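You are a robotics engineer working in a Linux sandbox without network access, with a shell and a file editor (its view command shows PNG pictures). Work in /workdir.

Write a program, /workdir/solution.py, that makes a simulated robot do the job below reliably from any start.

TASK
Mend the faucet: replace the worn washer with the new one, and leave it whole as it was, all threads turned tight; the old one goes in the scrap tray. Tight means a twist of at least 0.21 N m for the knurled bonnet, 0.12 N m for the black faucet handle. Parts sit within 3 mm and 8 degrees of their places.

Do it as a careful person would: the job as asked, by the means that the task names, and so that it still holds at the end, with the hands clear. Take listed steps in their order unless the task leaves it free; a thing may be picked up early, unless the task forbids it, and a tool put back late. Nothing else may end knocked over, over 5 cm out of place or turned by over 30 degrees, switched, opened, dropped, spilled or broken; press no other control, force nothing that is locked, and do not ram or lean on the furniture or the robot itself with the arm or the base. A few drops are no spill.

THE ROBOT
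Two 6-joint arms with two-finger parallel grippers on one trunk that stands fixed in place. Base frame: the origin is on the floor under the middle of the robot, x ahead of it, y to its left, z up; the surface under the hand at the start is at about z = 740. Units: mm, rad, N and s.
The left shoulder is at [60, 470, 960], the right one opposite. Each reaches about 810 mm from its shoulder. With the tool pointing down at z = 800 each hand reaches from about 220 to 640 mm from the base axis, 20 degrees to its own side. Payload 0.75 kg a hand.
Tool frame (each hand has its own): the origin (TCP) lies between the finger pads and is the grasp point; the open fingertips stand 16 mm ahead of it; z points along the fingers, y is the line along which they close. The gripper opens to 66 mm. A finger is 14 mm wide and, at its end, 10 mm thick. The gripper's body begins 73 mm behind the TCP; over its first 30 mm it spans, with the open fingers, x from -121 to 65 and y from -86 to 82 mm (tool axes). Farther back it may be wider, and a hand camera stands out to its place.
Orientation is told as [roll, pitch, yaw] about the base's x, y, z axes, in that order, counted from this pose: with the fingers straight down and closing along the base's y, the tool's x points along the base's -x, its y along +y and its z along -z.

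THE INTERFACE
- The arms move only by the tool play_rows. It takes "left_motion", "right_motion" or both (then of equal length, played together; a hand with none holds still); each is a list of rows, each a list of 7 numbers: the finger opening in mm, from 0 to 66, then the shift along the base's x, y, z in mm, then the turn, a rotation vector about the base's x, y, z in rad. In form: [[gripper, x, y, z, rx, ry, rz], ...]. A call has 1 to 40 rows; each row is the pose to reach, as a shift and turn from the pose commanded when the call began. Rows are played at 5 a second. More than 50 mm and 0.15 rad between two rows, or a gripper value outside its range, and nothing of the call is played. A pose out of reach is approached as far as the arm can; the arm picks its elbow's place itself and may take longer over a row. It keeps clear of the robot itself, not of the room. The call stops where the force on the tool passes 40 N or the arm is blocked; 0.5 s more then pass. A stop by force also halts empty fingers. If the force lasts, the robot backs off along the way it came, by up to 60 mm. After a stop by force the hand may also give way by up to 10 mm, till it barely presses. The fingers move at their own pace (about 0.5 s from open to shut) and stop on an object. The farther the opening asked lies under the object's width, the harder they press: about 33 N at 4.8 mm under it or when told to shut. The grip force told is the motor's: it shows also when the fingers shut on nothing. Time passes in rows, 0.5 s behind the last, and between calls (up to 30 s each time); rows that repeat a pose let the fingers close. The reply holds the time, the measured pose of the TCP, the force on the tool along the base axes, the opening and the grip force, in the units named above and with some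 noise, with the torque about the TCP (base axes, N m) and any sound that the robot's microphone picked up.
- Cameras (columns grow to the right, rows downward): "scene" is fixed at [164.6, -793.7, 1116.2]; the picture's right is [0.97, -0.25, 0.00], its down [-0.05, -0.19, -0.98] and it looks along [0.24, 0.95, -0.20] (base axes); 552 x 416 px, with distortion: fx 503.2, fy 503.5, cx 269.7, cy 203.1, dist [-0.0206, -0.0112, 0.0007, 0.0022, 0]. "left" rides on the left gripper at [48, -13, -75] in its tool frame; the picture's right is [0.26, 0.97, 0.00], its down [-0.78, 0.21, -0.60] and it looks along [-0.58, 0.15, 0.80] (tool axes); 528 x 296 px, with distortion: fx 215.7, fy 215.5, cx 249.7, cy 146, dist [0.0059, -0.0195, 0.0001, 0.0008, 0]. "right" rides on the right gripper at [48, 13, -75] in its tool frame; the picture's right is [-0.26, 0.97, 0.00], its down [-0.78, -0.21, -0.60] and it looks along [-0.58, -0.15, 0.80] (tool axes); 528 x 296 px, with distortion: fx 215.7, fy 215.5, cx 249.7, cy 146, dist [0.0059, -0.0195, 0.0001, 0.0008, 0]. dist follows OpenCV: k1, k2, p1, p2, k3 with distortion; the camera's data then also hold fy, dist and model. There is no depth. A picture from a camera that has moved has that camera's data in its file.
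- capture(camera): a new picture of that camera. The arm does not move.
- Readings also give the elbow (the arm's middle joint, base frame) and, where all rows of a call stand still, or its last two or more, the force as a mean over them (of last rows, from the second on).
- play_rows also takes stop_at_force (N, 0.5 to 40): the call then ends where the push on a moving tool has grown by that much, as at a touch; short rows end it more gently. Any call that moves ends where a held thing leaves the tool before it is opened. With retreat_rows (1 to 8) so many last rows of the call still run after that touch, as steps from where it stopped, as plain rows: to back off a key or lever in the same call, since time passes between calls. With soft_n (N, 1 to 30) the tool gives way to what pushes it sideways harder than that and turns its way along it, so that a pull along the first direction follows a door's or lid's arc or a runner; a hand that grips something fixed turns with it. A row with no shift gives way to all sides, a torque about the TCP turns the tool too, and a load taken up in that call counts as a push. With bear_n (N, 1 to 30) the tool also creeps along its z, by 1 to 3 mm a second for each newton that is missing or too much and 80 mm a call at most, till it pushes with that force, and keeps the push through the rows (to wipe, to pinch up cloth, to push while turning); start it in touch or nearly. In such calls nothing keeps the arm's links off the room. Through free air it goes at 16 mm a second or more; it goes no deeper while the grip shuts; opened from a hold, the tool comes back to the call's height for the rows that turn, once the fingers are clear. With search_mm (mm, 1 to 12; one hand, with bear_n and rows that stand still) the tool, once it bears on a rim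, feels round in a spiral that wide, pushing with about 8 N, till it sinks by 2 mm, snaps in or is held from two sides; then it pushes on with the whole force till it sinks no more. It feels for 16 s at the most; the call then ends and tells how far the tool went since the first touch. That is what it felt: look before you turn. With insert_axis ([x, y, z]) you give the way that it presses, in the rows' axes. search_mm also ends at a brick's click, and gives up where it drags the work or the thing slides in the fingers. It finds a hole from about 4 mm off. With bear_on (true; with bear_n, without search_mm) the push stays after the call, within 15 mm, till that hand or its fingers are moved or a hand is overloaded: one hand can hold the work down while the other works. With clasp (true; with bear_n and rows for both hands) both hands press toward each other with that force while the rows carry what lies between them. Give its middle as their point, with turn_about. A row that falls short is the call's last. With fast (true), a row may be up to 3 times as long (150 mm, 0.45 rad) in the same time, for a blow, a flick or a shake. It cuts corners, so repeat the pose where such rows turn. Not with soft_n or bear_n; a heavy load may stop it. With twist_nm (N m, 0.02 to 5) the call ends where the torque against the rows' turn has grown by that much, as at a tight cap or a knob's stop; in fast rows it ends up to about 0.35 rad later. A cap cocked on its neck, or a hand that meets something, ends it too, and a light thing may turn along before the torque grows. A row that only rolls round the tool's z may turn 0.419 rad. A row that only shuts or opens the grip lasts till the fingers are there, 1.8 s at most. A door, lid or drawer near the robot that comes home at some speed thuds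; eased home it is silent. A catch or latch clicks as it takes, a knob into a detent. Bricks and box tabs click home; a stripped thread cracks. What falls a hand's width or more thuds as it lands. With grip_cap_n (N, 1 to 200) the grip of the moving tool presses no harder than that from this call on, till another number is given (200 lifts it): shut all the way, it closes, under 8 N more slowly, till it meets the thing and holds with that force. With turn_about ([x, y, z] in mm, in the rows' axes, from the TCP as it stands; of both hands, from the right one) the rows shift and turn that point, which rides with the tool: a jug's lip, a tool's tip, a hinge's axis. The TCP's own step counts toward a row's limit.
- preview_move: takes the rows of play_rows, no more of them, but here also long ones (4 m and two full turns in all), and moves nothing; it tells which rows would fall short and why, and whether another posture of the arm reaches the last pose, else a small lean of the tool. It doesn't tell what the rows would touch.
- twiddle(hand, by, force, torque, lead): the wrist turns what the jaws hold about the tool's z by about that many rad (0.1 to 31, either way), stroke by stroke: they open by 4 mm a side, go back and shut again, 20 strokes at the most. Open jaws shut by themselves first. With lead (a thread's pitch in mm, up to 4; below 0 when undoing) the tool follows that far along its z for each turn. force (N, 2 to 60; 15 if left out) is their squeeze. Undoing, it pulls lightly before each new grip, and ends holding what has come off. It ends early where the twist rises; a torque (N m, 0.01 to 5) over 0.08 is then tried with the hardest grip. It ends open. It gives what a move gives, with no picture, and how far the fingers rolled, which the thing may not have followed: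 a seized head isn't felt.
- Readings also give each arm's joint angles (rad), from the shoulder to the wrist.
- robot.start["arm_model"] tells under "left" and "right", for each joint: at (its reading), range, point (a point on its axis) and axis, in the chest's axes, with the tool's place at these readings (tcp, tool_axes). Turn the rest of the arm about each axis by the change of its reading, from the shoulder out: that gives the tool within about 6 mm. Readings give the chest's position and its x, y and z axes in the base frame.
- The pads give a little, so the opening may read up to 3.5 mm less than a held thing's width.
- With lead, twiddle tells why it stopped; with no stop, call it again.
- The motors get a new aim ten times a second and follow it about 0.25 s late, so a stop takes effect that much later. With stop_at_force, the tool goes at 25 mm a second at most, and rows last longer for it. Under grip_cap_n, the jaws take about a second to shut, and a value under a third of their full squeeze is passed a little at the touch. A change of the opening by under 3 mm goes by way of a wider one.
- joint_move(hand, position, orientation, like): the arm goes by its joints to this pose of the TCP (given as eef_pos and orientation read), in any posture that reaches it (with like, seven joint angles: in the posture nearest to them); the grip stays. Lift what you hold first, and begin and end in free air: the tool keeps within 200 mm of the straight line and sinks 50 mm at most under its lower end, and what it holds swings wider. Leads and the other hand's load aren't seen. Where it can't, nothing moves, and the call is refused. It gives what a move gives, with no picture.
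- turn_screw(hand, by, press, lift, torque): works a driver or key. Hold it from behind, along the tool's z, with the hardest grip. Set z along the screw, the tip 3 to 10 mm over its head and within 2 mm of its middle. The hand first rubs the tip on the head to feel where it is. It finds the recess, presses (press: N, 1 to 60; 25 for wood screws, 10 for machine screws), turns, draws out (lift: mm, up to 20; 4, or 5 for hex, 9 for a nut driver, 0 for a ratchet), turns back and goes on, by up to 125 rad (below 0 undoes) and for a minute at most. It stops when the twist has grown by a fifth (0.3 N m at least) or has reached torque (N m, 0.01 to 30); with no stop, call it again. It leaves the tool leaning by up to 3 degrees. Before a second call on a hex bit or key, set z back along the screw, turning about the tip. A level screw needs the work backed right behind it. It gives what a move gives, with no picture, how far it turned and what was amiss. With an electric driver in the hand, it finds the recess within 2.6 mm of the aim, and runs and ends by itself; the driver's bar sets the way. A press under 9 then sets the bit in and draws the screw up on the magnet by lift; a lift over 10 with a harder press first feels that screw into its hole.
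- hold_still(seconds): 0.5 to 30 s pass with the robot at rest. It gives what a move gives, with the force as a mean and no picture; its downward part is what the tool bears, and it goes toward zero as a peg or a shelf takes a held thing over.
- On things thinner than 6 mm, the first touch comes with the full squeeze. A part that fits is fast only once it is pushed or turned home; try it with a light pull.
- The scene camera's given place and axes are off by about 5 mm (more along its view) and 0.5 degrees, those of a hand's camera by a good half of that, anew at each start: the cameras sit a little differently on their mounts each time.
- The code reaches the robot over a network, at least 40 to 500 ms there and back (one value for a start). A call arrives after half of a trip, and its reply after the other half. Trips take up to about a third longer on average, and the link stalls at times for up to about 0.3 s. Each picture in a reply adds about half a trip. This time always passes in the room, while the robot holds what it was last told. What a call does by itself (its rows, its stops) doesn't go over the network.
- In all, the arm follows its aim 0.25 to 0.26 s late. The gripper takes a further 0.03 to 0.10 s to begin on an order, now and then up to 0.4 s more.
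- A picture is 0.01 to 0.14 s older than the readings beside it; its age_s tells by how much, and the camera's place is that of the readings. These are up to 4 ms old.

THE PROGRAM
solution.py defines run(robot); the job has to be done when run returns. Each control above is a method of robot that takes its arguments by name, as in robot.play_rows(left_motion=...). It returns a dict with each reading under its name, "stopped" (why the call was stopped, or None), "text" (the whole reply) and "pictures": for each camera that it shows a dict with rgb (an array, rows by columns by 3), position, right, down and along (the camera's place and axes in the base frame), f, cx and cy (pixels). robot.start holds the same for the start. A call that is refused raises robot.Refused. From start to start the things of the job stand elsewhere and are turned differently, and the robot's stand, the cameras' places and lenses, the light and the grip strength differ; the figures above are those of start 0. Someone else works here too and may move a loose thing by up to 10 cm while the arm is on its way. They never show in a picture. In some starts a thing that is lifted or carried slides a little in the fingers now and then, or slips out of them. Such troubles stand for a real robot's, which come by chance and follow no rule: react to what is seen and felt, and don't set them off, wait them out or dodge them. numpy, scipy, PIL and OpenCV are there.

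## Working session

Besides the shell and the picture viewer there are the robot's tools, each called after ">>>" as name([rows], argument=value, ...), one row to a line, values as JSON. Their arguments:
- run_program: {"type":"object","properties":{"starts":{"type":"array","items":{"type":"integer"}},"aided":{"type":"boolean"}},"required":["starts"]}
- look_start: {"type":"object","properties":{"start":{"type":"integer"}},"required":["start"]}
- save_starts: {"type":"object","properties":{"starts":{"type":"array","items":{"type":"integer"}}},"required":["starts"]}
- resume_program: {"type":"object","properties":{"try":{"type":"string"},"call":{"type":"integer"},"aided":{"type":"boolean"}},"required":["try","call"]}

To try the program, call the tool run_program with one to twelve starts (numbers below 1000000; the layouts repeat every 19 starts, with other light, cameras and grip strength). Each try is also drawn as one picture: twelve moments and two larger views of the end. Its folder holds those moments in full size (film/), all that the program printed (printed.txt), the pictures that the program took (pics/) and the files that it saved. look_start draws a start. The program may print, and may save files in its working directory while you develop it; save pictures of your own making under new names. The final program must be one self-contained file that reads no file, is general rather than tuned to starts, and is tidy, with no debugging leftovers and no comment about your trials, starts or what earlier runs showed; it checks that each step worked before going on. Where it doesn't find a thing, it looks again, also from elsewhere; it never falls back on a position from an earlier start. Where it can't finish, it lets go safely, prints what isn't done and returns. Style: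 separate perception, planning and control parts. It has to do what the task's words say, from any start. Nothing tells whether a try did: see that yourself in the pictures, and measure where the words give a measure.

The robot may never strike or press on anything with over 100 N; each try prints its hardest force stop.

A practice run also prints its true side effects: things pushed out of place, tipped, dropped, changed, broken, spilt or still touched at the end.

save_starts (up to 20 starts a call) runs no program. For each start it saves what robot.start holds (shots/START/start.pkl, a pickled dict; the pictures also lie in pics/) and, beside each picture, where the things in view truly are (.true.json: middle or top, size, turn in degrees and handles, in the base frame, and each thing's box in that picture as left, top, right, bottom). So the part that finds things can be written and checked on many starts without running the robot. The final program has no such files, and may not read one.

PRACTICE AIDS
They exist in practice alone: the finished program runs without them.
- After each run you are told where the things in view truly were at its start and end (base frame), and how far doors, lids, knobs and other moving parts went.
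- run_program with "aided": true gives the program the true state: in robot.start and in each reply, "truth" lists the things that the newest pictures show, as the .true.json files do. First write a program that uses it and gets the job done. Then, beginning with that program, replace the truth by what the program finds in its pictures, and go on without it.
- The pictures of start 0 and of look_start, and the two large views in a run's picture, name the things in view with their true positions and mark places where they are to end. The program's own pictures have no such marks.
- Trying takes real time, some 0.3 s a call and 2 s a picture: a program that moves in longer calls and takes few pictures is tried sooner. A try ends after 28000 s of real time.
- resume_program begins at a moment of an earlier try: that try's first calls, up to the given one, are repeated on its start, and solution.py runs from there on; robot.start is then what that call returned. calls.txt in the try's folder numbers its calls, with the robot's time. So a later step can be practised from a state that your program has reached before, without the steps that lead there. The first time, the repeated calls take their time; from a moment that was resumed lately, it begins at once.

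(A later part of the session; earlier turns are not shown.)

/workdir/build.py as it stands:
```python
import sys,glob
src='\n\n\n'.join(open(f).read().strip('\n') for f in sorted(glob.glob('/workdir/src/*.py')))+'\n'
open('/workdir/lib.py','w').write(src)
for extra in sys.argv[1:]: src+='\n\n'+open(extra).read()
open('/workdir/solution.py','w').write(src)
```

```bash
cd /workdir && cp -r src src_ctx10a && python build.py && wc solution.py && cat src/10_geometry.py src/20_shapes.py
```

```text
 2052 11856 98733 solution.py
"""Mend a beer faucet: take off handle and bonnet, change the washer, screw all tight again.

The arms' readings are several degrees off and their joints stick, so the program first
calibrates a hand against the faucet's known shape, then does every grasp and insertion
from fresh pictures, with a servo that learns each joint's dead band.

Parts of the file: geometry, shapes, perception, control, planning, the job.
Units: mm, rad, N and s, in the base frame unless something else is said.
"""
from contextlib import suppress
from copy import deepcopy
from dataclasses import dataclass
from functools import cached_property
from itertools import chain, islice, product, repeat
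from operator import itemgetter

import cv2
import numpy as np
from scipy.spatial import ConvexHull

# =====================================================================================
# Geometry
# =====================================================================================

X, Y, Z = np.eye(3)
TOOL_DOWN = np.diag([-1.0, 1.0, -1.0])  # the tool's axes at roll = pitch = yaw = 0


class Trouble(Exception):
    """A step has not worked."""


def unit(vector):
    return vector / (np.linalg.norm(vector, axis=-1, keepdims=True) + 1e-12)


def length(vector):
    return float(np.linalg.norm(vector))


def turn(vector):
    """The rotation matrix of a rotation vector."""
    return cv2.Rodrigues(np.asarray(vector, float))[0]


def turn_vector(matrix):
    """The rotation vector of a rotation matrix."""
    sine = 0.5 * np.array([matrix[2, 1] - matrix[1, 2], matrix[0, 2] - matrix[2, 0], matrix[1, 0] - matrix[0, 1]])
    angle = np.arctan2(length(sine), 0.5 * (np.trace(matrix) - 1))
    return unit(sine) * angle if angle < 3 else cv2.Rodrigues(matrix)[0].ravel()


def wrap(angle):
    return (angle + np.pi) % (2 * np.pi) - np.pi


def heading(vector):
    """The direction of a vector, seen from above."""
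    return float(np.arctan2(vector[1], vector[0]))


class Pose:
    """A place p and the axes R (as columns) of one frame in another."""

    def __init__(self, p=(0, 0, 0), R=np.eye(3)):
        self.p = np.array(p, float)
        self.R = np.array(R, float)

    def __matmul__(self, other):
        return Pose(self.p + self.R @ other.p, self.R @ other.R)

    def inverse(self):
        return Pose(-self.R.T @ self.p, self.R.T)

    def out(self, points):
        """Points of this frame, told in the outer one."""
        return np.asarray(points, float) @ self.R.T + self.p

    def into(self, points):
        """Points of the outer frame, told in this one."""
        return (np.asarray(points, float) - self.p) @ self.R

    def shifted(self, shift):
        return Pose(self.p + shift, self.R)

    def nudged(self, step):
        """Shifted by step[:3] and turned about its own origin by step[3:], in the outer axes."""
        return Pose(self.p + step[:3], turn(step[3:]) @ self.R)

    def step_to(self, other):
        return np.r_[other.p - self.p, turn_vector(other.R @ self.R.T)]

    @property
    def tilt(self):
        """The angle between its z and the outer z."""
        return float(np.arccos(np.clip(self.R[2, 2], -1, 1)))

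    @property
    def yaw(self):
        return heading(self.R[:, 0])


def upright(place, yaw=0.0):
    return Pose(place, turn(yaw * Z))


def tool_pose(place, yaw=0.0, lean=0.0):
    """The tool pointing down, its camera looking toward yaw; lean swings the fingers that way too."""
    return Pose(place, turn(yaw * Z) @ turn(-lean * Y) @ TOOL_DOWN)


class Arm:
    """An arm's chain of six joints, with the errors of its readings as far as they are known."""

    JOINTS = [0, 1, 3, 4, 5, 6]  # the readings hold a seventh joint that does not move
    OFFSET_SPREAD = [0.015, 0.015, 0.02, 0.05, 0.05, 0.06]
    MOUNT_SPREAD = [3.5, 3.5, 3.5, 0.006, 0.006, 0.006]

    def __init__(self, model, chest, camera):
        self.points = chest.out(np.array(model["point"])[self.JOINTS])
        self.axes = unit(np.array(model["axis"])[self.JOINTS] @ chest.R.T)
        self.home = np.array(model["at"])[self.JOINTS]
        self.limits = np.array(model["range"])[self.JOINTS]
        self.tool = chest @ Pose(model["tcp"], nearest_rotation(np.array(model["tool_axes"]).T))
        self.shoulder, elbow, wrist = self.points[[1, 2, 4]]
        self.upper, self.fore = length(elbow - self.shoulder), length(wrist - elbow)
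        self.wrist = self.tool.into(wrist)
        self.told_mount = self.tool.inverse() @ camera
        self.errors = np.zeros(12)  # six joint offsets, then the camera's shift and turn on the tool
        self.spread = np.r_[self.OFFSET_SPREAD, self.MOUNT_SPREAD]

    @property
    def mount(self):
        return self.told_mount.nudged(self.errors[6:])

    def chain(self, angles):
        """The tool's pose at these joint angles, and its shift and turn per radian of each joint."""
        R, shift = np.eye(3), np.zeros(3)
        axes, points = np.empty((6, 3)), np.empty((6, 3))
        for k, (axis, point, angle) in enumerate(zip(self.axes, self.points, angles - self.home)):
            axes[k], points[k] = R @ axis, R @ point + shift
            R = R @ turn(axis * angle)
            shift = points[k] - R @ point
        tool = Pose(shift, R) @ self.tool
        return tool, np.c_[np.cross(axes, tool.p - points), axes].T

    def solve(self, pose, seed):
        """The joint angles next to seed at which the chain ends in pose; None if there are none."""
        angles = np.array(seed, float)
        for _ in range(40):
            tool, rates = self.chain(angles)
            miss = tool.step_to(pose)
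            if length(miss[:3]) < 0.01 and length(miss[3:]) < 1e-4:
                return angles
            step = np.linalg.solve(rates, miss)
            angles += step * min(1.0, 0.3 / np.abs(step).max())
        return None

    def true_pose(self, angles):
        return self.chain(angles + self.errors[:6])[0]

    def swivel(self, angle):
        """The motion of everything that the arm carries when its first joint turns by this angle."""
        R = turn(angle * self.axes[0])
        return Pose(self.points[0] - R @ self.points[0], R)

    def stretch(self, pose):
        """How far the wrist is from the shoulder with the tool at pose, less the most that it can be."""
        return length(pose.out(self.wrist) - self.shoulder) - self.upper - self.fore

    def within_reach(self, pose, pivot, spare=9.0):
        """A pose, leant about a pivot by as little as keeps the arm this far from standing straight."""
        lean = turn(np.clip((self.stretch(pose) + spare) / 190, 0, 0.1) * np.cross(Z, self.inward(pose.p)))
        return Pose(pivot + lean @ (pose.p - pivot), lean @ pose.R)

    def angles_for(self, pose, seed=None):
        """The readings at which the tool truly is at pose, elbow up; None where it does not reach."""
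        if self.stretch(pose) > -1.0:
            return None
        angles = self.solve(pose, self.seed(pose) if seed is None else seed + self.errors[:6])
        if angles is None:
            return None
        angles -= self.errors[:6]
        inside = np.all((angles > self.limits[:, 0] + 0.05) & (angles < self.limits[:, 1] - 0.05))
        return angles if inside and angles[4] > 0.2 else None

    def bearing(self, place):
        """The direction from the shoulder to a place, seen from above."""
        return heading(place - self.shoulder)

    def inward(self, place):
        """The level direction from a place toward the shoulder."""
        return unit((self.shoulder - place) * [1, 1, 0])

    def seed(self, pose):
        """Rough joint angles for a pose: the home posture, swung round to it."""
        swing = wrap(self.bearing(pose.out(self.wrist)) - self.bearing(self.points[4]))
        roll = wrap(Pose(R=pose.R @ TOOL_DOWN).yaw - Pose(R=self.tool.R @ TOOL_DOWN).yaw - swing)
        angles = self.home + [swing * np.sign(self.axes[0, 2]), 0, 0, 0, -0.4, roll * np.sign(self.axes[5, 2])]
        angles[5] = wrap(angles[5])
        return angles


def nearest_rotation(matrix):
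    left, _, right = np.linalg.svd(matrix)
    return left @ right


# =====================================================================================
# Shapes
# =====================================================================================
# A solid can hide points from an eye and give its outline as points, tangents and outward
# directions. Its "look" tells how the outline shows: DARK or BRIGHT against what lies
# behind it, EITHER, or None where the solid only hides other things.

DARK, BRIGHT, EITHER = 1, -1, 0
SKIN = 0.3  # a solid hides only what lies this far behind its surface
SURFACE_MM = 7.0  # spacing of the points that stand for a solid's surface


def spaced(start, end, step):
    count = max(1, int(round(length(end - start) / step)))
    return start + ((np.arange(count) + 0.5) / count)[:, None] * (end - start)


def gathered(pieces):
    """Join (points, tangents, outward) pieces, in which a single direction stands for all points."""
    if not pieces:
        return np.zeros((3, 0, 3))
    return [np.concatenate([np.broadcast_to(piece[k], piece[0].shape) for piece in pieces]) for k in range(3)]


class Hull:
    """The convex hull of some corners."""

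    def __init__(self, corners, look=None):
        self.corners, self.look = np.array(corners, float), look
        self.middle = self.corners.mean(0)
        hull = ConvexHull(self.corners)
        self.planes, self.triangles = hull.equations, self.corners[hull.simplices]
        self.edges = [(*np.sort(np.delete(hull.simplices[face], k)), face, other)
                      for face, others in enumerate(hull.neighbors)
                      for k, other in enumerate(others)
                      if face < other and self.planes[face, :3] @ self.planes[other, :3] < 0.9999]
        self.edges.sort()

    def hides(self, eye, points):
        start = self.planes[:, :3] @ eye + self.planes[:, 3] + SKIN
        rate = (points - eye) @ self.planes[:, :3].T + 1e-12
        cross = -start / rate
        return np.where(rate < 0, cross, 0).max(1, initial=0) < np.where(rate > 0, cross, 1).min(1, initial=1)

    def outline(self, eye, step):
        facing = self.planes[:, :3] @ eye + self.planes[:, 3] > 0
        return gathered([(spaced(self.corners[a], self.corners[b], step), unit(self.corners[b] - self.corners[a]),
                          self.planes[face, :3] + self.planes[other, :3])
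                         for a, b, face, other in self.edges if facing[face] != facing[other]])

    @cached_property
    def surface(self):
        lines = [spaced(start, start + (c - b) * length(start - a) / length(b - a), SURFACE_MM)
                 for a, b, c in self.triangles for start in spaced(a, b, SURFACE_MM)]
        return np.concatenate([self.corners] + lines)


def box(low, high, look=None):
    return Hull([(x, y, z) for x in (low[0], high[0]) for y in (low[1], high[1]) for z in (low[2], high[2])], look)


class Lathe:
    """A convex turned shape: (radius, height) pairs along the z of a frame.

    The outline of an end that is joined to another solid is left out. With creases, the
    rings show also where they lie in front of the shape.
    """

    def __init__(self, profile, look=None, frame=Pose(), joined=(), creases=False):
        self.profile, self.look, self.frame = np.array(profile, float), look, frame
        self.joined, self.creases = joined, creases
        self.middle = frame.out(self.profile[:, 1].mean() * Z)
        slopes = np.diff(self.profile, axis=0)
        self.normals = unit(np.r_[[(0, -1)], np.c_[slopes[:, 1], -slopes[:, 0]], [(0, 1)]])

    def hides(self, eye, points):
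        eye = self.frame.into(eye)
        ray = self.frame.into(points) - eye + 1e-9
        hidden = np.zeros(len(ray), bool)
        bottom, top = self.profile[0, 1] + SKIN, self.profile[-1, 1] - SKIN
        for (r0, h0), (r1, h1) in zip(self.profile[:-1], self.profile[1:]):
            ends = np.clip((np.array([[max(h0, bottom)], [min(h1, top)]]) - eye[2]) / ray[:, 2], 0, 1)
            near, far = ends.min(0), ends.max(0)
            flare = (r1 - r0) / (h1 - h0)
            radius = r0 - SKIN + flare * (eye[2] - h0)
            a = ray[:, 0] ** 2 + ray[:, 1] ** 2 - (flare * ray[:, 2]) ** 2 + 1e-12
            b = ray[:, :2] @ eye[:2] - radius * flare * ray[:, 2]
            along = np.array([near, far, np.clip(-b / a, near, far)])
            hidden |= (far > near) & ((a * along ** 2 + 2 * b * along).min(0) + eye[:2] @ eye[:2] < radius ** 2)
        return hidden

    def outline(self, eye, step):
        eye = self.frame.into(eye)
        bearing, pieces = heading(eye), []
        for k, (radius, height) in enumerate(self.profile):
            if k in self.joined:
                continue
            radial = circle(radius, step)
            points = radius * radial + height * Z
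            below, above = [normal[0] * radial + normal[1] * Z for normal in self.normals[k:k + 2]]
            facing = [((eye - points) * normals).sum(1) > 0 for normals in (below, above)]
            edge = facing[0] | facing[1] if self.creases else facing[0] ^ facing[1]
            pieces.append((points[edge], np.cross(Z, radial[edge]), (below + above)[edge]))
        for (r0, h0), (r1, h1), normal in zip(self.profile[:-1], self.profile[1:], self.normals[1:]):
            cosine = (r0 - (eye[2] - h0) * normal[1] / normal[0]) / (length(eye[:2]) + 1e-9)
            for side in (-1, 1) if abs(cosine) < 1 else ():
                radial = turn((bearing + side * np.arccos(cosine)) * Z)[:, 0]
                start, end = r0 * radial + h0 * Z, r1 * radial + h1 * Z
                pieces.append((spaced(start, end, step), unit(end - start), normal[0] * radial + normal[1] * Z))
        points, tangents, outward = gathered(pieces)
        return self.frame.out(points), tangents @ self.frame.R.T, outward @ self.frame.R.T

    @cached_property
    def surface(self):
        between = [spaced(a, b, SURFACE_MM) for a, b in zip(self.profile, self.profile[1:])]
        profile = np.vstack([self.profile] + between)
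        rings = [radius * circle(radius, SURFACE_MM) + height * Z for radius, height in profile]
        return self.frame.out(np.concatenate(rings))


class Ring(Lathe):
    """A turned shape with a hole through it, which is narrowest at two (radius, height) rims."""

    def __init__(self, profile, rims, frame):
        super().__init__(profile, EITHER, frame, creases=True)
        self.rims = rims

    def hides(self, eye, points):
        start, ends = self.frame.into(eye), self.frame.into(points)
        through = np.ones(len(points), bool)
        for radius, height in self.rims:
            along = np.clip((height - start[2]) / (ends[:, 2:] - start[2] + 1e-9), 0, 1)
            through &= np.linalg.norm((start + along * (ends - start))[:, :2], axis=1) < radius + SKIN
        return super().hides(eye, points) & ~through

    def outline(self, eye, step):
        rims = [(circle(radius, step) @ self.frame.R.T, radius, self.frame.out(height * Z))
                for radius, height in self.rims]
        return gathered([super().outline(eye, step)] +
                        [(middle + radius * radial, np.cross(self.frame.R[:, 2], radial), -radial)
                         for radial, radius, middle in rims])


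def circle(radius, step):
    angles = np.linspace(0, 2 * np.pi, max(8, int(2 * np.pi * radius / step)), endpoint=False)
    return np.c_[np.cos(angles), np.sin(angles), np.zeros_like(angles)]


class Marking:
    """A line that shows in pictures, but has no bulk."""

    surface = np.zeros((0, 3))

    def hides(self, eye, points):
        return np.zeros(len(points), bool)


class Edge(Marking):
    """A stretch, from one share to another, of the straight edge between two corners."""

    def __init__(self, start, end, outward, look, shares=(0, 1)):
        self.start, self.end = (np.array(start) + share * np.subtract(end, start) for share in shares)
        self.middle, self.outward, self.look = (self.start + self.end) / 2, np.array(outward, float), look

    def outline(self, eye, step):
        return gathered([(spaced(self.start, self.end, step), unit(self.end - self.start), self.outward)])


class Rim(Marking):
    """A circle on a level face, such as a hole's mouth; look is that of its inside."""

    def __init__(self, radius, middle, look):
        self.radius, self.middle, self.look = radius, np.array(middle, float), look

    def outline(self, eye, step):
        radial = circle(self.radius, step)
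        piece = (self.middle + self.radius * radial, np.cross(Z, radial), radial)
        return gathered([piece] if eye[2] > self.middle[2] else [])
```

```bash
cd /workdir && cat src/25_parts.py src/30_vision.py
```

```text
# The faucet's frame has its origin on the table under the stem, and x from the spout to the
# back.

LEVEL_AXIS = Pose((0, 0, 85), turn(np.pi / 2 * Y))
TABLE_Z, STEM_TOP = 740.0, 156.0
STAND = [
    box((0, -50, 0), (100, 50, 4), DARK),  # the plate
    box((59, -30, 3), (70, 30, 119), DARK),  # the upright
    *[Rim(3.7, (x, y, 5), BRIGHT) for x in (10, 90) for y in (-40, 40)],  # screws
    Lathe([(12, -15), (12, 35.6)], EITHER, LEVEL_AXIS, joined=(0, 1)),  # the body
    Lathe([(16, 35.6), (16, 47.6)], EITHER, LEVEL_AXIS, joined=(1,)),  # the collar
    Lathe([(15, 47.6), (24, 57), (24, 59)], EITHER, LEVEL_AXIS, joined=(0,)),  # the flange
    Lathe([(10.8, 70), (10.8, 106.5)], EITHER, LEVEL_AXIS, joined=(0,)),  # the shank
    Hull([(x, y, z) for y in (-7, 7) for x, z in [(-47, 40), (-33, 36), (-36, 78), (-15, 90), (-15, 72)]]),  # the spout
    Lathe([(10.5, 85), (10.5, 112)]),  # the neck
    Lathe([(4.1, 112), (4.1, STEM_TOP)], EITHER, joined=(0,)),  # the stem
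]
LEAFLET_NEAREST, LEAFLET_HEIGHT = 135.0, 280.0
WORKPLACE = np.array([(-240, -295), (LEAFLET_NEAREST, 345)])  # the corners of the table's part where things are sought
TRUNK_FRONT, TRUNK_TOP = 175.0, 890.0  # of the robot's own beam, in the base frame
FINGERTIP = 16.0  # how far the fingertips stand ahead of the TCP


# Tints are measures of a colour in which a thing stands out from the wooden table.
def brightness(rgb):
    return np.log(rgb + 0.04).mean(-1)


def redness(rgb):
    return np.log(rgb + 0.04) @ np.float32([1, -1, 0])


def greyness(rgb):
    return np.log(rgb + 0.04) @ np.float32([-1.6, 1.2, 0.4])


def dullness(rgb):
    return -np.log(np.maximum(rgb[..., 0] - rgb[..., 2], 0) + 0.08)


# Colours, as the ranges by which tints exceed those of the wood.
STEEL = {dullness: (0.25, 4), greyness: (0.0, 0.95), redness: (-0.38, 0.0)}
WHITE = {greyness: (0.2, 0.95), redness: (-0.38, -0.04)}
BLACK = {brightness: (-4, -0.55), dullness: (0.5, 4)}
BROWN = {brightness: (-2, -0.1), greyness: (-0.6, 0.35)}
RED = {redness: (0.4, 4)}


def handle_solids(z=0.0):
    frame = Pose(z * Z)
    return [Lathe([(11.5, -68), (11.5, -50.3)], EITHER, frame),  # the brass ferrule
            Lathe([(10.6, -50), (13.8, 0)], DARK, frame, joined=(1,)),
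            Lathe([(13.7, -1.5), (13.8, 0), (13, 3.2), (8, 7)], EITHER, frame, joined=(0,))]  # the glossy top


def bonnet_solids(z=0.0):
    return [Ring([(14.65, -9.75), (14.5, 6.9), (13.8, 9.75)], [(11.8, -9.75), (5.3, 9.3)], Pose(z * Z))]


def washer_solids(top):
    return [Ring([(10.2, -4), (top, 4)], [(4.6, -2.5), (5.1, 2.9)], Pose())]


@dataclass
class Guise:
    """A way in which a thing may rest on the table, and what it is then sought by."""

    rests: list  # the poses that it can have at a place
    face: list  # its outline in its tint
    patch: np.ndarray  # points at which it has its colour
    ends: tuple = (Pose(),)  # the turns of it that leave this outline much as it is
    faint: float = 0.0  # an allowance for an outline that shows badly


@dataclass(eq=False)
class Kind:
    """A kind of loose thing."""

    name: str
    solids: list
    tint: object  # the tint in which it stands out
    colour: dict
    guises: list


@dataclass(eq=False)
class Part(Kind):
    """A part of the faucet. Its frame has its origin on its axis, where the fingers pinch it."""

    foot: float  # how far its foot is under its origin
    seat: float  # the height of its foot on the faucet
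    grip: float  # the height of the TCP over its foot
    width: float  # the opening that the fingers read on it
    steady: float = 0.6  # the tilt from which it still falls back onto its foot
    hollow: float = 0.0  # how far the stem goes into it before meeting its narrow hole
    thread: float = 0.0  # how far it rises as it is screwed off
    twist: float = 0.0  # the torque with which it is tightened

    @property
    def height(self):
        return self.foot + max(solid.surface[:, 2].max(initial=0) for solid in self.solids)

    @property
    def seated(self):
        return Pose((self.seat + self.foot) * Z)


def turned_round(count, period, rest=Pose()):
    return [upright((0, 0, 0), period * k / count) @ rest for k in range(count)]


def washer_guise(look, heights):
    return Guise([Pose(z * Z) for z in heights], [Lathe([(10, -4), (10, 4)], look)], 7.5 * circle(7.5, 2) + 4 * Z)


EITHER_END = (Pose(), Pose(R=turn(np.pi * X)))
TRAY_WALLS = [box((side * 51, -41, 0), (side * 54, 41, 22), EITHER) for side in (-1, 1)] + [
    box((-54, side * 38, 0), (54, side * 41, 22), EITHER) for side in (-1, 1)]
TRAY_GUISE = Guise(turned_round(14, np.pi), [box((-54, -41, 0), (54, 41, 22), BRIGHT)], 30 * circle(30, 6) + 10 * Z)
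HANDLE_FACE, HANDLE_PATCH = [Lathe([(10.6, -50), (13.8, 0), (10, 6)], DARK)], 5 * circle(5, 2) - 25 * Z
HANDLE_GUISES = [Guise([Pose(68 * Z)], HANDLE_FACE, HANDLE_PATCH),
                 Guise(turned_round(24, 2 * np.pi, Pose(13.8 * Z, turn(1.54 * Y))), HANDLE_FACE, HANDLE_PATCH,
                       (Pose(), Pose(-43 * Z, turn(np.pi * X))))]
BONNET_GUISES = [Guise([Pose(9.75 * Z)], [Rim(14.2, 9.75 * Z, BRIGHT)], 10 * circle(10, 2) + 9.75 * Z, EITHER_END),
                 Guise(turned_round(10, np.pi, Pose(14.65 * Z, turn(np.pi / 2 * Y))),
                       [box((-12, -12, -9.75), (-7, 12, 9.75), BRIGHT)], 6 * circle(6, 2), EITHER_END, faint=0.2)]

TRAY = Kind("scrap tray", TRAY_WALLS, redness, RED, [TRAY_GUISE])
HANDLE = Part("handle", handle_solids(), brightness, BLACK, HANDLE_GUISES,
              foot=68, seat=140, grip=35, width=26.4, steady=0.12, thread=4.7, twist=0.36)
BONNET = Part("bonnet", bonnet_solids(), dullness, STEEL, BONNET_GUISES,
              foot=9.75, seat=104, grip=17, width=28.3, hollow=14, thread=3.8, twist=0.42)
WORN_WASHER = Part("worn washer", washer_solids(9.9), brightness, BROWN, [washer_guise(DARK, [4])],
                   foot=4, seat=112, grip=17, width=18.5)
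NEW_WASHER = Part("new washer", washer_solids(10.17), greyness, WHITE, [washer_guise(BRIGHT, [4, 16])],
                  foot=4, seat=112, grip=16.5, width=18.5)
WHOLE_FAUCET = STAND + bonnet_solids(BONNET.seated.p[2]) + handle_solids(HANDLE.seated.p[2])


def finger_solids(opening):
    """Both fingers in the tool's frame, with those of their edges that show well to the hand's camera."""
    solids = []
    for side in (-1, 1):
        def placed(corners):
            return (np.array(corners) + opening / 2 * Y) * [1, side, 1]

        near_tip, far_tip = tip = placed([(9.2, 0.55, 15.3), (-0.3, -0.06, 13.5)])
        near_waist, far_waist, _ = waist = placed([(16.05, 16.7, -20), (-12.4, 3.36, -20), (18.5, 1, -20)])
        root = placed([(-19, 3, -45), (-13, 2, -55), (30, 5, -50), (26, 22, -48), (-8, 18, -55)])
        section = [(30, -50), (38, -63), (30, -72), (-15, -72), (-13, -55)]
        drum = placed([(x, y, z) for y in (9, 50) for x, z in section])
        solids += [Hull(np.r_[tip, waist]), Hull(np.r_[waist, root]), Hull(drum),
                   Edge(near_tip, near_waist, (1, side, 1), DARK, (0.08, 0.8)), Edge(near_tip, far_tip, Z, DARK),
                   Edge(far_tip, far_waist, (-1, -side, 0), DARK, (0.1, 1))]
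    return solids


# =====================================================================================
# Perception: fitting shapes to pictures
# =====================================================================================

SAMPLE_PX = 3.0  # spacing of the outline points in a picture
EDGE_NOISE_PX = 0.9
RANDOM = np.random.default_rng(0)


class Body:
    """A thing at rest, in the room or (held) in the tool's frame, with its pose and how well that is known."""

    def __init__(self, solids, pose, spread=(0, 0, 0, 0, 0, 0), held=False):
        self.solids, self.guess, self.held = solids, pose, held
        self.spread = np.maximum(np.array(spread, float), 1e-6)
        self.errors = np.zeros(6)

    @property
    def pose(self):
        return self.guess.nudged(self.errors)

    def move(self, motion):
        self.guess, self.errors = motion @ self.pose, np.zeros(6)

    @property
    def surface(self):
        return self.pose.out(np.concatenate([solid.surface for solid in self.solids]))

    @property
    def bottom(self):
        return self.surface[:, 2].min()


def picture_pose(picture):
    axes = np.array([picture["right"], picture["down"], picture["along"]], float).T
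    return Pose(picture["position"], nearest_rotation(axes))


class Shot:
    """A picture and the bodies that it may show; errors is the camera's own slack in it."""

    HAND_SLACK = [0.3, 0.3, 0.3, 0.0015, 0.0015, 0.0015]
    FIXED_SLACK = [5.0, 5.0, 5.0, 0.009, 0.009, 0.009]

    def __init__(self, picture, bodies, arm=None, angles=None, opening=None):
        self.picture, self.opening = picture, opening
        self.rgb = np.asarray(picture["rgb"], np.float32) / 255
        self.smooth = cv2.GaussianBlur(self.rgb, (0, 0), 0.7)
        self.size = np.array(self.rgb.shape[1::-1])
        self.focus = np.array([picture["f"], picture.get("fy", picture["f"])])
        self.middle = np.array([picture["cx"], picture["cy"]])
        self.distortion = np.array(picture.get("dist", np.zeros(5)), float)
        self.told = picture_pose(picture)
        self.arm, self.angles = arm, angles
        self.fingers = Body(finger_solids(opening), Pose(), held=True) if arm else None
        self.bodies = list(bodies) + ([self.fingers] if arm else [])
        self.errors, self.spread = np.zeros(6), np.array(self.HAND_SLACK if arm else self.FIXED_SLACK)
        self.matches = {}

    @property
    def camera(self):
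        if self.arm is None:
            return self.told.nudged(self.errors)
        return (self.arm.true_pose(self.angles) @ self.arm.mount).nudged(self.errors)

    def relation(self, body):
        """A body's pose in the camera's frame."""
        return (self.arm.mount if body.held else self.camera).inverse() @ body.pose

    def pixels(self, points):
        """Where points of the camera's frame show; those far out of view land far outside the picture."""
        flat = points[..., :2] / np.maximum(points[..., 2:], 1e-3)
        x, y = np.clip(flat[..., 0], -1.6, 1.6), np.clip(flat[..., 1], -1.6, 1.6)
        k1, k2, p1, p2, k3 = self.distortion
        square = np.minimum(x * x + y * y, 2.6)
        bulge = square * (k1 + square * (k2 + square * k3))
        flat = flat + np.stack([x * bulge + 2 * p1 * x * y + p2 * (square + 2 * x * x),
                                y * bulge + 2 * p2 * x * y + p1 * (square + 2 * y * y)], -1)
        return flat * self.focus + self.middle

    def inside(self, pixels, margin=2):
        return np.all((pixels >= margin) & (pixels <= self.size - 1 - margin), -1)

    def hidden(self, points, bodies=None, dark_only=False):
        """Which points of the camera's frame lie behind one of the bodies."""
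        hidden = np.zeros(len(points), bool)
        for body in self.bodies if bodies is None else bodies:
            relation = self.relation(body)
            eye, local = relation.into(np.zeros(3)), relation.into(points)
            for solid in body.solids:
                if not dark_only or solid.look == DARK or body is self.fingers:
                    hidden |= solid.hides(eye, local)
        return hidden

    def outline(self, body, among=None):
        """The visible outline of a body: points in its frame, outward normals in the picture, and looks."""
        relation = self.relation(body)
        eye = relation.into(np.zeros(3))
        shown = [solid for solid in body.solids if solid.look is not None]
        pieces = [solid.outline(eye, SAMPLE_PX * length(eye - solid.middle) / self.focus[0]) for solid in shown]
        points, tangents, outward = gathered(pieces)
        looks = np.concatenate([np.full(len(piece[0]), solid.look) for piece, solid in zip(pieces, shown)])
        seen, tangents, outward = relation.out(points), tangents @ relation.R.T, outward @ relation.R.T
        across = unit(np.cross(seen, tangents))
        across *= np.sign((across * outward).sum(1, keepdims=True))
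        along = self.pixels(seen + 0.1 * tangents) - self.pixels(seen)
        normals = unit(along[:, ::-1] * [1, -1])
        normals *= np.sign(((self.pixels(seen + 0.1 * across) - self.pixels(seen)) * normals).sum(1, keepdims=True))
        beside = across * 2.0 * seen[:, 2:] / self.focus[0]
        others = [other for other in (self.bodies if among is None else among) if other is not body]
        good = (seen[:, 2] > 5) & ~self.hidden(seen, [body] + others)
        good &= ~self.hidden(0.98 * (seen + beside), others) & ~self.hidden(0.98 * (seen - beside), others)
        good &= (looks != DARK) | ~self.hidden(5 * (seen + beside), [body] + others, dark_only=True)
        return points[good], normals[good], looks[good]

    def match(self, body, reach):
        """Seek the picture's edge within reach pixels of each outline point."""
        points, normals, looks = self.outline(body)
        pixels = self.pixels(self.relation(body).out(points))
        keep = self.inside(pixels, 3)
        points, normals, looks, pixels = points[keep], normals[keep], looks[keep], pixels[keep]
        if not len(points):
            self.matches[body] = Matches(points, pixels, normals, np.zeros(0))
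            return
        steps = np.arange(-reach - 1, reach + 1.01, 0.5)
        line = pixels[:, None] + steps[:, None] * normals[:, None]
        tangents = normals[:, None, ::-1] * [1, -1]
        profile = sum(sample(self.smooth, line + shift * tangents) for shift in (-1, 0, 1)) / 3
        slope, steps = profile[:, 2:] - profile[:, :-2], steps[1:-1]
        strength = np.where(looks[:, None] == EITHER, np.linalg.norm(slope, axis=2),
                            looks[:, None] * slope.sum(2) / np.sqrt(3))
        contrast = strength / (profile[:, 1:-1].mean(2) + 0.04)
        peak = (strength[:, 1:-1] >= strength[:, :-2]) & (strength[:, 1:-1] > strength[:, 2:])
        merit = peak * np.minimum(contrast[:, 1:-1], 0.6) * np.exp(-0.5 * (steps[1:-1] / (0.8 * reach)) ** 2)
        rows, best = np.arange(len(points)), merit.argmax(1) + 1
        before, at, after = (strength[rows, best + k] for k in (-1, 0, 1))
        offset = steps[best] + 0.25 * np.clip((before - after) / np.minimum(before - 2 * at + after, -1e-9), -2, 2)
        weights = np.clip((contrast[rows, best] - 0.04) / 0.15, 0, 1) * (merit.max(1) > 0)
        self.matches[body] = Matches(points, pixels + offset[:, None] * normals, normals, weights)

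    def rates(self, body, points):
        """Where a body's points show, and how they move in the picture with each estimate's errors."""
        camera = self.arm.mount if body.held else self.camera
        places = body.pose.out(points)
        seen = camera.into(places)
        pixels = self.pixels(seen)
        per_mm = np.stack([self.pixels(seen + 0.01 * axis) - pixels for axis in camera.R], -1) / 0.01

        def about(pivot):
            return np.concatenate([per_mm, np.cross((places - pivot)[:, None], per_mm)], -1)

        rates, by_camera = {body: about(body.pose.p)}, -about(camera.p)
        if body.held:
            rates[self.arm] = np.concatenate([np.zeros_like(by_camera), by_camera], -1)
            return pixels, rates
        rates[self] = by_camera
        if self.arm:
            tool, by_joint = self.arm.chain(self.angles + self.arm.errors[:6])
            rates[self.arm] = np.concatenate([-about(tool.p) @ by_joint, by_camera @ np.kron(np.eye(2), tool.R)], -1)
        return pixels, rates

    def misses(self, body):
        matches = self.matches[body]
        return ((self.pixels(self.relation(body).out(matches.points)) - matches.pixels) * matches.normals).sum(1)

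    def support(self, body):
        """How many of a body's outline points lie on an edge, and how many there are."""
        weights = self.matches[body].weights
        return float((weights * (np.abs(self.misses(body)) < 1.0)).sum()), len(weights)

    def evidence(self, body):
        """How much of the picture's edges a body's outline explains; what it covers twice counts once."""
        matches = self.matches[body]
        fits = matches.weights * np.exp(-self.misses(body) ** 2)
        near = np.linalg.norm(matches.pixels[:, None] - matches.pixels, axis=2) / SAMPLE_PX
        return float((fits / np.maximum(1, np.maximum(1 - near, 0).sum(1)) - 0.2).sum())

    def mask(self, bodies, margin=3):
        """Which pixels show one of these bodies, or lie close beside it."""
        mask = np.zeros(self.size[::-1], np.uint8)
        for body in bodies:
            for solid in body.solids:
                points = self.relation(body).out(solid.surface)
                pixels = np.clip(self.pixels(points[points[:, 2] > 2]), -4000, 4000)
                if len(pixels):
                    cv2.fillConvexPoly(mask, cv2.convexHull(pixels.round().astype(np.int32)), 1)
        return cv2.dilate(mask, np.ones((2 * margin + 1,) * 2, np.uint8)) > 0

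    def visible(self, places):
        """Where places in the room show in the picture, and which of them are in sight."""
        seen = self.camera.into(places)
        pixels = self.pixels(seen)
        return pixels, self.inside(pixels) & (seen[:, 2] > 0) & ~self.hidden(seen)


def gradients(levels, blur, mask):
    """The gradients of one or two levels of a picture, capped in strength and left blank under a mask."""
    slopes = [np.stack(np.gradient(cv2.GaussianBlur(level, (0, 0), blur))[::-1], -1) for level in levels]
    field = np.concatenate(slopes, -1)
    return field / np.maximum(np.linalg.norm(field, axis=-1, keepdims=True), 0.2 / blur) * ~mask[..., None]


class Matches:
    def __init__(self, points, pixels, normals, weights):
        self.points, self.pixels, self.normals, self.weights = points, pixels, normals, weights


def sample(image, pixels):
    """The image's values at a two-dimensional array of pixel places."""
    pixels = np.asarray(pixels, np.float32)
    return np.concatenate([cv2.remap(image, part[..., 0], part[..., 1], cv2.INTER_LINEAR)
                           for part in np.array_split(pixels, len(pixels) // 30000 + 1)])


def edge_scores(field, pixels, normals, looks):
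    """How well each trial's outline points (trials x points x 2) lie on fitting edges, from -1 to 1."""
    across = (sample(field, pixels).reshape(*pixels.shape[:2], -1, 2) * normals[:, None]).sum(-1)
    return np.where(looks == EITHER, 0.6 * (np.linalg.norm(across, axis=-1) - 0.2), looks * across[..., 0]).mean(-1)


class Fit:
    """A least-squares estimate of bodies' poses, and perhaps of an arm's errors, from the edges in shots."""

    def __init__(self, free):
        self.free, self.shots, self.sought = list(free), [], {}

    def slices(self):
        ends = np.cumsum([len(item.errors) for item in self.free + self.shots])
        return {item: slice(end - len(item.errors), end) for item, end in zip(self.free + self.shots, ends)}, ends[-1]

    def jacobian(self, shot, body, points):
        slices, count = self.slices()
        pixels, rates = shot.rates(body, points)
        jacobian = np.zeros((len(points), 2, count))
        for item in rates.keys() & slices.keys():
            jacobian[:, :, slices[item]] = rates[item]
        return pixels, jacobian

    def equations(self, tolerance):
        items = self.free + self.shots
        stiffness = np.concatenate([item.spread for item in items]) ** -2.0
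        matrix, pull = np.diag(stiffness), -stiffness * np.concatenate([item.errors for item in items])
        for shot in self.shots:
            for body, matches in shot.matches.items():
                if body in self.sought[shot] and len(matches.points):
                    pixels, jacobian = self.jacobian(shot, body, matches.points)
                    misses = ((pixels - matches.pixels) * matches.normals).sum(1)
                    rows = np.einsum("ni,nij->nj", matches.normals, jacobian)
                    weights = matches.weights / (1 + (misses / tolerance) ** 2) / EDGE_NOISE_PX ** 2
                    matrix += rows.T @ (rows * weights[:, None])
                    pull -= rows.T @ (misses * weights)
        return matrix, pull

    def apply(self, step):
        for item, part in self.slices()[0].items():
            item.errors = item.errors + step[part]

    def refine(self, shots, reaches=(4, 3, 2, 2)):
        for reach in reaches:
            for shot in shots:
                for body in self.sought[shot]:
                    shot.match(body, reach)
            for _ in range(2):
                self.apply(np.linalg.solve(*self.equations(0.3 * reach)))

    def snap(self, shot, body, tint, trials=20000):
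        """Jump to the likely estimate under which a body's outline lies best on a shot's edges."""
        among = [other for other in shot.bodies if other is not shot.fingers]
        points, normals, looks = (part[::2] for part in shot.outline(body, among))
        pixels, jacobian = self.jacobian(shot, body, points)
        keep = shot.inside(pixels, -40)
        if keep.sum() < 6:
            return
        pixels, jacobian, normals, looks = pixels[keep], jacobian[keep], normals[keep], looks[keep]
        root = np.linalg.cholesky(np.linalg.inv(self.equations(1.0)[0]))
        left, sizes, right = np.linalg.svd((jacobian @ root).reshape(-1, len(root)), full_matrices=False)
        modes = (left[:, :6] * sizes[:6]).T.astype(np.float32)
        spreads = sizes[:6] / np.sqrt(len(pixels))
        if spreads[0] < 1.0:
            return
        mask = shot.mask([shot.fingers] if shot.arm and body is not shot.fingers else [])

        def scores(draws, blur):
            trial = pixels.astype(np.float32) + (draws.astype(np.float32) @ modes).reshape(len(draws), -1, 2)
            field = gradients([tint(shot.smooth)], blur, mask)
            return edge_scores(field, trial, normals, looks) - 0.002 * (draws ** 2).sum(1)

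        draws = 1.4 * RANDOM.standard_normal((int(min(trials, 300 * spreads[0] * spreads[1] + 300)), 6))
        for blur, jitter in ((2.5, 2.0), (1.6, 1.2), (1.2, 0.6)):
            draws = np.repeat(draws[np.argsort(-scores(draws, blur))[:40]], 60, axis=0)
            draws += RANDOM.standard_normal(draws.shape) * np.minimum(jitter / (spreads + 1e-9), 0.5)
        self.apply(root @ right[:6].T @ draws[scores(draws, 1.2).argmax()])

    def add(self, shot, body, tint=None):
        """Seek a body in a shot: close to where it is expected or, with a tint to go by, wherever it is likely."""
        if shot not in self.shots:
            self.shots.append(shot)
            self.sought[shot] = []
        if tint:
            self.snap(shot, body, tint)
        self.sought[shot].append(body)
        self.refine([shot])

    def support(self, body):
        """The share of a body's outline that lies on edges, over all shots."""
        counts = np.array([shot.support(body) for shot in self.shots if body in self.sought[shot]]).sum(0)
        return counts[0] / max(counts[1], 10)
```

```bash
cd /workdir && cat src/40_finding.py src/50_control.py
```

```text
# =====================================================================================
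# Perception: finding things
# =====================================================================================

FAUCET_SCORE = 0.33  # the least edge score at which the faucet counts as seen
THING_MERIT = 1.05  # the least sum of edge score, support and evidence at which a loose thing does
score_of = itemgetter(0)


def grid(middle, radius, step):
    """Level places in a square round a middle."""
    steps = np.arange(-radius + step / 2, radius, step)
    return middle + np.stack(np.meshgrid(steps, steps, [0.0]), -1).reshape(-1, 3)


def slide(shot, field, body, shifts, among=()):
    """The edge scores of a body's outline under each of some shifts, and where the outline then shows."""
    points, normals, looks = (part[::len(part) // 100 + 1] for part in shot.outline(body, among))
    if len(points) < 6:
        return np.zeros(len(shifts)), np.zeros((len(shifts), 1, 2))
    relation = shot.relation(body)
    pixels = shot.pixels(np.float32(relation.out(points) + (shifts @ body.pose.R @ relation.R.T)[:, None]))
    return edge_scores(field, pixels, normals, looks), pixels


def search(shot, level, mask, solids, rests, middle, radius, blur):
    """Slide a shape over a level square, in each rest; (score, pose) of where it fits the shot, the best first."""
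    field, camera, found = gradients([level], blur, mask), shot.camera, []
    tile = 2 * radius / np.ceil(2 * radius / (0.25 * length(camera.p - middle)))
    for centre in grid(middle, radius, tile):
        if not shot.inside(shot.pixels(camera.into(centre)), -30):
            continue
        shifts = grid(np.zeros(3), tile / 2, 1.2 * blur * length(camera.p - centre) / shot.focus[0])
        for rest in rests:
            scores, pixels = slide(shot, field, Body(solids, rest.shifted(centre)), shifts)
            in_sight = sample(np.float32(~mask), pixels[None, scores.argmax()]).mean()
            found.append((float(scores.max() / max(in_sight, 0.6)), rest.shifted(centre + shifts[scores.argmax()])))
    return sorted(found, key=score_of, reverse=True)


def spot_faucet(shot):
    """The whole faucet, roughly, wherever it stands on the table before the robot; None if it is not seen."""
    rests = [upright((0, 0, 0), yaw) for yaw in (-0.3, 0, 0.3)]
    found = search(shot, brightness(shot.smooth), shot.mask(shot.bodies), WHOLE_FAUCET, rests,
                   np.array([430, 0, TABLE_Z]), 300, 1.6)
    if found and found[0][0] > FAUCET_SCORE:
        return Body(WHOLE_FAUCET, found[0][1], (20, 20, 5, 0, 0, 0.1))


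def wood_level(shot, level, faucet):
    """A tint's level on the bare table."""
    pixels, seen = shot.visible(grid(faucet.out((-40, 0, 0)), 180, 15))
    return np.median(sample(level, pixels[None, seen]) if seen.sum() > 20 else level)


def has_colour(shot, mask, colour, places, faucet):
    pixels, seen = shot.visible(places)
    seen &= sample(np.float32(mask), pixels[None])[0] == 0

    def excess(tint):
        level = tint(shot.smooth)
        return np.median(sample(level, pixels[None, seen])) - wood_level(shot, level, faucet)

    return seen.mean() > 0.25 and all(low < excess(tint) < high for tint, (low, high) in colour.items())


def candidates(shot, kind, guise, faucet, middle, radius):
    """The (score, pose) of what has a thing's outline and colour on the table round middle, the best first."""
    level = kind.tint(shot.smooth)
    wood = wood_level(shot, level, faucet)
    level = np.minimum(level, wood + 0.2) if guise.face[0].look == DARK else np.maximum(level, wood - 0.2)
    middle = np.r_[middle[:2], faucet.p[2]]
    size = np.ptp(Body(kind.solids, Pose()).surface[:, 0]) * shot.focus[0] / length(shot.camera.p - middle)
    blur, mask = np.clip(size / 18, 1.1, 3), shot.mask(shot.bodies, 2)
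    for score, pose in search(shot, level, mask, guise.face, guise.rests, middle, radius, blur):
        at_work = np.all(np.prod(faucet.into(pose.p)[:2] - WORKPLACE, axis=0) < 0)
        if score > 0.3 and at_work and has_colour(shot, mask, kind.colour, pose.out(guise.patch), faucet):
            yield score, pose


def spot(shots, kind, faucet, middle, radius, axis=Z):
    """A thing of this kind on the table round middle, whose axis is likely this one; None if none is seen."""
    trials = [(THING_MERIT, None)]
    for shot, guise in product(shots, kind.guises):
        likely = islice(candidates(shot, kind, guise, faucet, middle, radius), 6 // len(shots))
        for (score, pose), end in product(likely, guise.ends):
            body = Body(kind.solids, pose @ end, (10, 10, 1.2, 0, 0, 0.1))
            fit = Fit([body])
            for each in shots:
                fit.add(each, body)
            merit = score + fit.support(body) + np.mean([each.evidence(body) for each in shots]) / 40
            trials.append((merit + guise.faint - 0.08 * (1 - axis @ body.pose.R[:, 2]), body))
    return max(trials, key=score_of)[1]


def holds_scrap(shot, tray):
    """Whether something of a washer's size lies on the red floor of the tray."""
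    pixels, seen = shot.visible(tray.out([(x, y, 8) for x in range(-46, 47, 2) for y in range(-34, 35, 2)]))
    level = sample(redness(shot.smooth), pixels[None])[0][seen]
    return seen.mean() > 0.5 and (level < 0.55 * np.median(level)).sum() > 25


def is_over_tray(shot, faucet, place):
    """Whether the shot shows only the tray's red round a place."""
    pixels, seen = shot.visible(place + 20 * circle(20, 2))
    level = redness(shot.smooth)
    red = wood_level(shot, level, faucet) + 0.25
    return seen.mean() > 0.3 and np.mean(sample(level, pixels[None, seen]) > red) > 0.9


def is_bare(shot, faucet, place, radius, least_seen):
    """Whether the shot shows nothing but wood within radius of a place, and at least a share of that."""
    places = grid(place, radius, 3.0)
    pixels, seen = shot.visible(places[np.linalg.norm(places - place, axis=1) < radius])
    seen &= sample(np.float32(shot.mask([body for body in shot.bodies if body.held], 8)), pixels[None])[0] == 0
    odd = np.zeros(len(seen), bool)
    for tint, limit in ((redness, 0.09), (greyness, 0.33), (brightness, -0.9)):
        level = cv2.GaussianBlur(tint(shot.smooth), (0, 0), 1.0)
        odd |= (sample(level, pixels[None])[0] - wood_level(shot, level, faucet)) / limit > 1
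    return seen.mean() >= least_seen and odd[seen].sum() < 0.04 * len(seen)


def place_camera(wide, narrow):
    """Learn roughly where a hand's camera sits, from what changes in its picture as the fingers close in."""
    change = np.abs(np.log(wide.smooth + 0.04) - np.log(narrow.smooth + 0.04)).max(2, keepdims=True)
    rgb = np.repeat(np.interp(change, (0.2, 0.9), (200, 50)), 3, axis=2)
    shot = Shot({**narrow.picture, "rgb": rgb}, [], narrow.arm, narrow.angles, narrow.opening)
    Fit([shot.arm]).add(shot, shot.fingers, brightness)


def spot_held(shot, part, guess):
    """How a part sits in the fingers, which centre it but let it slide and pivot; None if it is not seen there."""
    def fitted(pose, spread, head_start=0):
        body = Body(part.solids, pose, spread, held=True)
        Fit([body]).add(shot, body)
        return shot.evidence(body) + head_start, body

    def slid(cant, pivot):
        body = Body(part.solids, guess.nudged(np.r_[0, 0, 0, cant, pivot, 0]), held=True)
        scores = slide(shot, field, body, shifts, [shot.fingers])[0] - (shifts ** 2).sum(1) / 16000 - pivot ** 2 / 20
        return scores.max(), body.pose.shifted(shifts[scores.argmax()])

    field = gradients([brightness(shot.smooth), 0.7 * greyness(shot.smooth)], 1.0, shot.mask([]))
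    shifts = np.array([(x, 0, z) for x in np.arange(-10, 10.1, 0.5) for z in range(-10, 19)])
    trials = [fitted(guess, (1, 0.6, 1, 0.015, 0.02, 0), head_start=7)]
    for cant in (0, 0.03, -0.03):
        moved = sorted((slid(cant, pivot) for pivot in np.arange(-0.5, 0.5, 1.2 / max(part.foot, 17))), key=score_of)
        trials += [fitted(pose, (2, 1, 2, 0.02, 0.05, 0)) for _, pose in moved[-6:]]
        body = max(trials, key=score_of)[1]
        found, count = shot.support(body)
        if found > 0.6 * count:
            break
    return body if found > 0.45 * count else None


def height_over_seat(shot, part, faucet):
    """How far a part on the stem is above its seat; None if it is not seen there."""
    stand = Body(STAND, faucet, (1, 1, 1, 0, 0, 0))
    body = Body(part.solids, faucet @ part.seated, (1, 1, 4, 0, 0, 0))
    shot.bodies = [stand, body, shot.fingers]
    fit = Fit([stand, body])
    fit.add(shot, stand)
    fit.add(shot, body, brightness)
    return body.errors[2] - stand.errors[2] if fit.support(body) > 0.3 else None
# =====================================================================================
# Control
# =====================================================================================

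WIDE_OPEN = 66.0
ROW_MM, ROW_RAD, MOST_ROWS = 48.0, 0.14, 40  # the limits of play_rows
MISS_WEIGHTS = np.array([1, 1, 0.4, 50, 50, 10])  # what counts in a pose: the place across, and the tilt


class DeadBands:
    """Where each joint sticks: it rests within band of its command plus centre. Both are learnt as it moves."""

    SCATTER = 0.002  # how far a joint that slips ends from where it was expected

    def __init__(self):
        self.centre = np.array([0.0, 0.013, 0.007, 0.0, 0.0, 0.0])
        self.band = np.array([0.003, 0.013, 0.008, 0.003, 0.004, 0.002])
        self.doubt = np.array([np.diag([0.002 + 0.2 * band, 0.0005 + 0.15 * band]) ** 2 for band in self.band])

    def command(self, angles, ways=0):
        """The command that drags the joints to angles in these directions; with none, it leaves them at ease there."""
        return angles - self.centre + ways * self.band

    def learn(self, goal, reached, ways, travel):
        for k in np.flatnonzero(ways):
            doubt = self.doubt[k] + np.diag([0.0005 + 0.004 * travel, 0.0003]) ** 2
            miss, weights = np.clip(reached[k] - goal[k], -0.012, 0.012), np.array([1.0, -ways[k]])
            gain = doubt @ weights / (weights @ doubt @ weights + self.SCATTER ** 2)
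            self.centre[k] += gain[0] * miss
            self.band[k] = np.clip(self.band[k] + gain[1] * miss, 0.001, 0.04)
            self.doubt[k] = doubt - np.outer(gain, weights @ doubt)


class Hand:
    """One arm with its gripper and camera. Poses given to it and by it are true ones, not readings."""

    def __init__(self, robot, side):
        self.robot, self.side = robot, side
        start = robot.start
        chest = Pose(start["chest position"], np.array(start["chest axes"]).T)
        self.arm = Arm(start["arm_model"][side], chest, picture_pose(start["pictures"][side]))
        self.bands = DeadBands()
        self.read(start)
        self.grip = WIDE_OPEN
        self.part = self.load = None  # the part that it carries, and that part's body
        self.anchor()

    def read(self, reply):
        roll, pitch, yaw = reply[f"{self.side}_orientation"]
        axes = turn(yaw * Z) @ turn(pitch * Y) @ turn(roll * X) @ TOOL_DOWN
        self.read_pose = Pose(reply[f"{self.side}_eef_pos"], axes)
        told = np.array(reply[f"{self.side}_joint angles"])[Arm.JOINTS]
        solved = self.arm.solve(self.read_pose, told)
        self.angles = told if solved is None else solved
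        self.opening = reply[f"{self.side}_gripper_width"]
        self.reply = reply

    @property
    def pose(self):
        return self.arm.true_pose(self.angles)

    @property
    def has_lost_load(self):
        return self.load is not None and self.opening < 10

    def grips(self, part):
        return abs(self.opening - part.width) < 3.5

    def anchor(self):
        """Command the pose that the tool has, so that it is known what later rows count from."""
        self.aim = self.arm.chain(self.bands.command(self.angles))[0]
        axes = self.aim.R @ TOOL_DOWN
        orientation = [np.arctan2(axes[2, 1], axes[2, 2]), -np.arcsin(axes[2, 0]), np.arctan2(axes[1, 0], axes[0, 0])]
        self.read(self.robot.joint_move(hand=self.side, position=self.aim.p.tolist(),
                                        orientation=[float(angle) for angle in orientation],
                                        like=np.insert(self.angles, 2, 0).tolist()))

    def look(self, bodies):
        picture = self.robot.capture(camera=self.side)["pictures"][self.side]
        return Shot(picture, bodies + [self.load] * bool(self.load), self.arm, self.angles, self.opening)

    def send(self, steps, **options):
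        """Play rows of steps from the present aim; gives why that was stopped, if it was."""
        rows = [[self.grip, *np.asarray(step, float).tolist()] for step in steps]
        self.read(self.robot.play_rows(**{f"{self.side}_motion": rows}, **options))
        self.aim = self.aim.nudged(np.asarray(steps[-1], float))
        stopped = self.reply["stopped"] or ("out of reach" if "out of reach" in self.reply["text"] else "")
        if stopped:
            self.anchor()
        return stopped

    def play(self, commands):
        """Send the joints through these commands, a row for each or more."""
        aims, last = [], self.aim
        for command in commands:
            step = last.step_to(self.arm.chain(command)[0])
            count = int(max(length(step[:3]) / ROW_MM, length(step[3:]) / ROW_RAD)) + 1
            aims += [last.nudged(step * (k + 1) / count) for k in range(count)]
            last = aims[-1]
        while aims:
            steps = [self.aim.step_to(aim) for aim in aims[:MOST_ROWS]]
            count = next((k for k, step in enumerate(steps) if length(step[3:]) > 2.5), MOST_ROWS)
            stopped, aims = self.send(steps[:count]), aims[count:]
            if self.has_lost_load:
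                raise Trouble(f"the {self.part.name} has slipped out of the fingers")
            if stopped:
                raise Trouble(f"the {self.side} hand has been stopped on its way")

    def follow(self, path, free=True, ease=True):
        """Drag the joints along a path of angles, then leave them at ease. Only free moves teach the bands."""
        before, reached, ways, commands = self.angles, self.angles, np.zeros(6), []
        for angles in path:
            moving = np.abs(angles - reached) > 0.00025
            ways, reached = np.where(moving, np.sign(angles - reached), ways), np.where(moving, angles, reached)
            commands.append(self.bands.command(angles, ways))
        self.play(commands + [commands[-1]] * 2 + [self.bands.command(path[-1])] * ease)
        if free:
            self.bands.learn(path[-1], self.angles, ways, np.abs(path[-1] - before)[1:3].max())

    def angles_for(self, pose):
        angles = self.arm.angles_for(self.arm.within_reach(pose, pose.p, 3), self.angles)
        if angles is None:
            raise Trouble(f"the {self.side} hand does not reach {pose.p.round()}")
        return angles

    def glide(self, pose, pace=12.0, **options):
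        """Go to a pose on a straight line, by pace mm a row."""
        start, step = self.pose, self.pose.step_to(pose)
        count = int(max(length(step[:3]), 200 * length(step[3:])) / pace) + 1
        self.follow([self.angles_for(start.nudged(step * (k + 1) / count)) for k in range(count)], **options)

    def miss(self, pose):
        return length(MISS_WEIGHTS * self.pose.step_to(pose))

    def correct(self, pose):
        """Step toward a nearby pose with those joints only whose move gains more than its scatter loses."""
        tool, rates = self.arm.chain(self.angles + self.arm.errors[:6])
        miss, rates = MISS_WEIGHTS * tool.step_to(pose), MISS_WEIGHTS[:, None] * rates
        options = []
        for choice in range(1, 64):
            chosen = rates * (choice >> np.arange(6) & 1)
            change = np.linalg.pinv(chosen) @ miss
            options.append((length(miss - rates @ change) ** 2 + length(0.7 * DeadBands.SCATTER * chosen) ** 2, change))
        self.follow([self.angles + min(options, key=score_of)[1]])

    def settle(self, pose, tolerance=0.8, tries=10):
        """Go to a nearby pose in free air, and correct until the tool is within tolerance of it."""
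        bands = deepcopy(self.bands)
        for attempt in range(tries):
            miss = self.miss(pose)
            if miss < tolerance * (1 + attempt / tries):
                break
            if miss > 5 and attempt > 3:
                self.bands = bands  # a hindered move teaches nothing true
                self.relax()
                raise Trouble(f"something is in the {self.side} hand's way")
            if miss < 6:
                self.correct(pose)
            else:
                self.glide(pose)

    def relax(self):
        self.follow([self.angles], free=False)

    def sink(self, goal, push=7.0):
        """Go down over a pose step by step, till it is reached or the tool lags by push; how far above it that is."""
        left = aim = self.pose.p[2] - goal.p[2]
        while left > 1.0 and left - aim < push - 1:
            aim = max(min(aim, left) - np.clip(left, 2, 4), left - push)
            self.glide(goal.shifted(aim * Z), free=False)
            left = self.pose.p[2] - goal.p[2]
        if left - aim > 2:
            self.relax()
        return left

    def jiggle(self, pose, size=3.0):
        """Sweep to and fro across a pose, first along the arm and then sideways."""
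        along = self.arm.inward(pose.p)
        wave = size * np.sin(np.linspace(0, 2 * np.pi, 15))
        shifts = [amount * way for way in (along, np.cross(Z, along)) for amount in wave]
        self.follow([self.angles_for(pose.shifted(shift)) for shift in shifts], free=False)

    def set_grip(self, opening):
        self.grip = float(np.clip(opening, 0, WIDE_OPEN))
        self.send([np.zeros(6)] * 2)

    def let_go(self, opening):
        self.part = self.load = None
        self.set_grip(opening)

    def roll(self, by, pace=0.4, **options):
        """Turn the tool about its own axis, anticlockwise as seen from behind it; gives why that was stopped."""
        count = int(abs(by) / pace) + 1
        return self.send([np.r_[0, 0, 0, -by * (k + 1) / count * self.aim.R[:, 2]] for k in range(count)], **options)

    @property
    def yaw(self):
        return Pose(R=self.pose.R @ TOOL_DOWN).yaw

    @property
    def wound(self):
        """How far the last joint is turned from its middle, anticlockwise as seen from behind the tool."""
        return -self.angles[5] * np.sign(self.arm.axes[5] @ self.arm.tool.R[:, 2])
```

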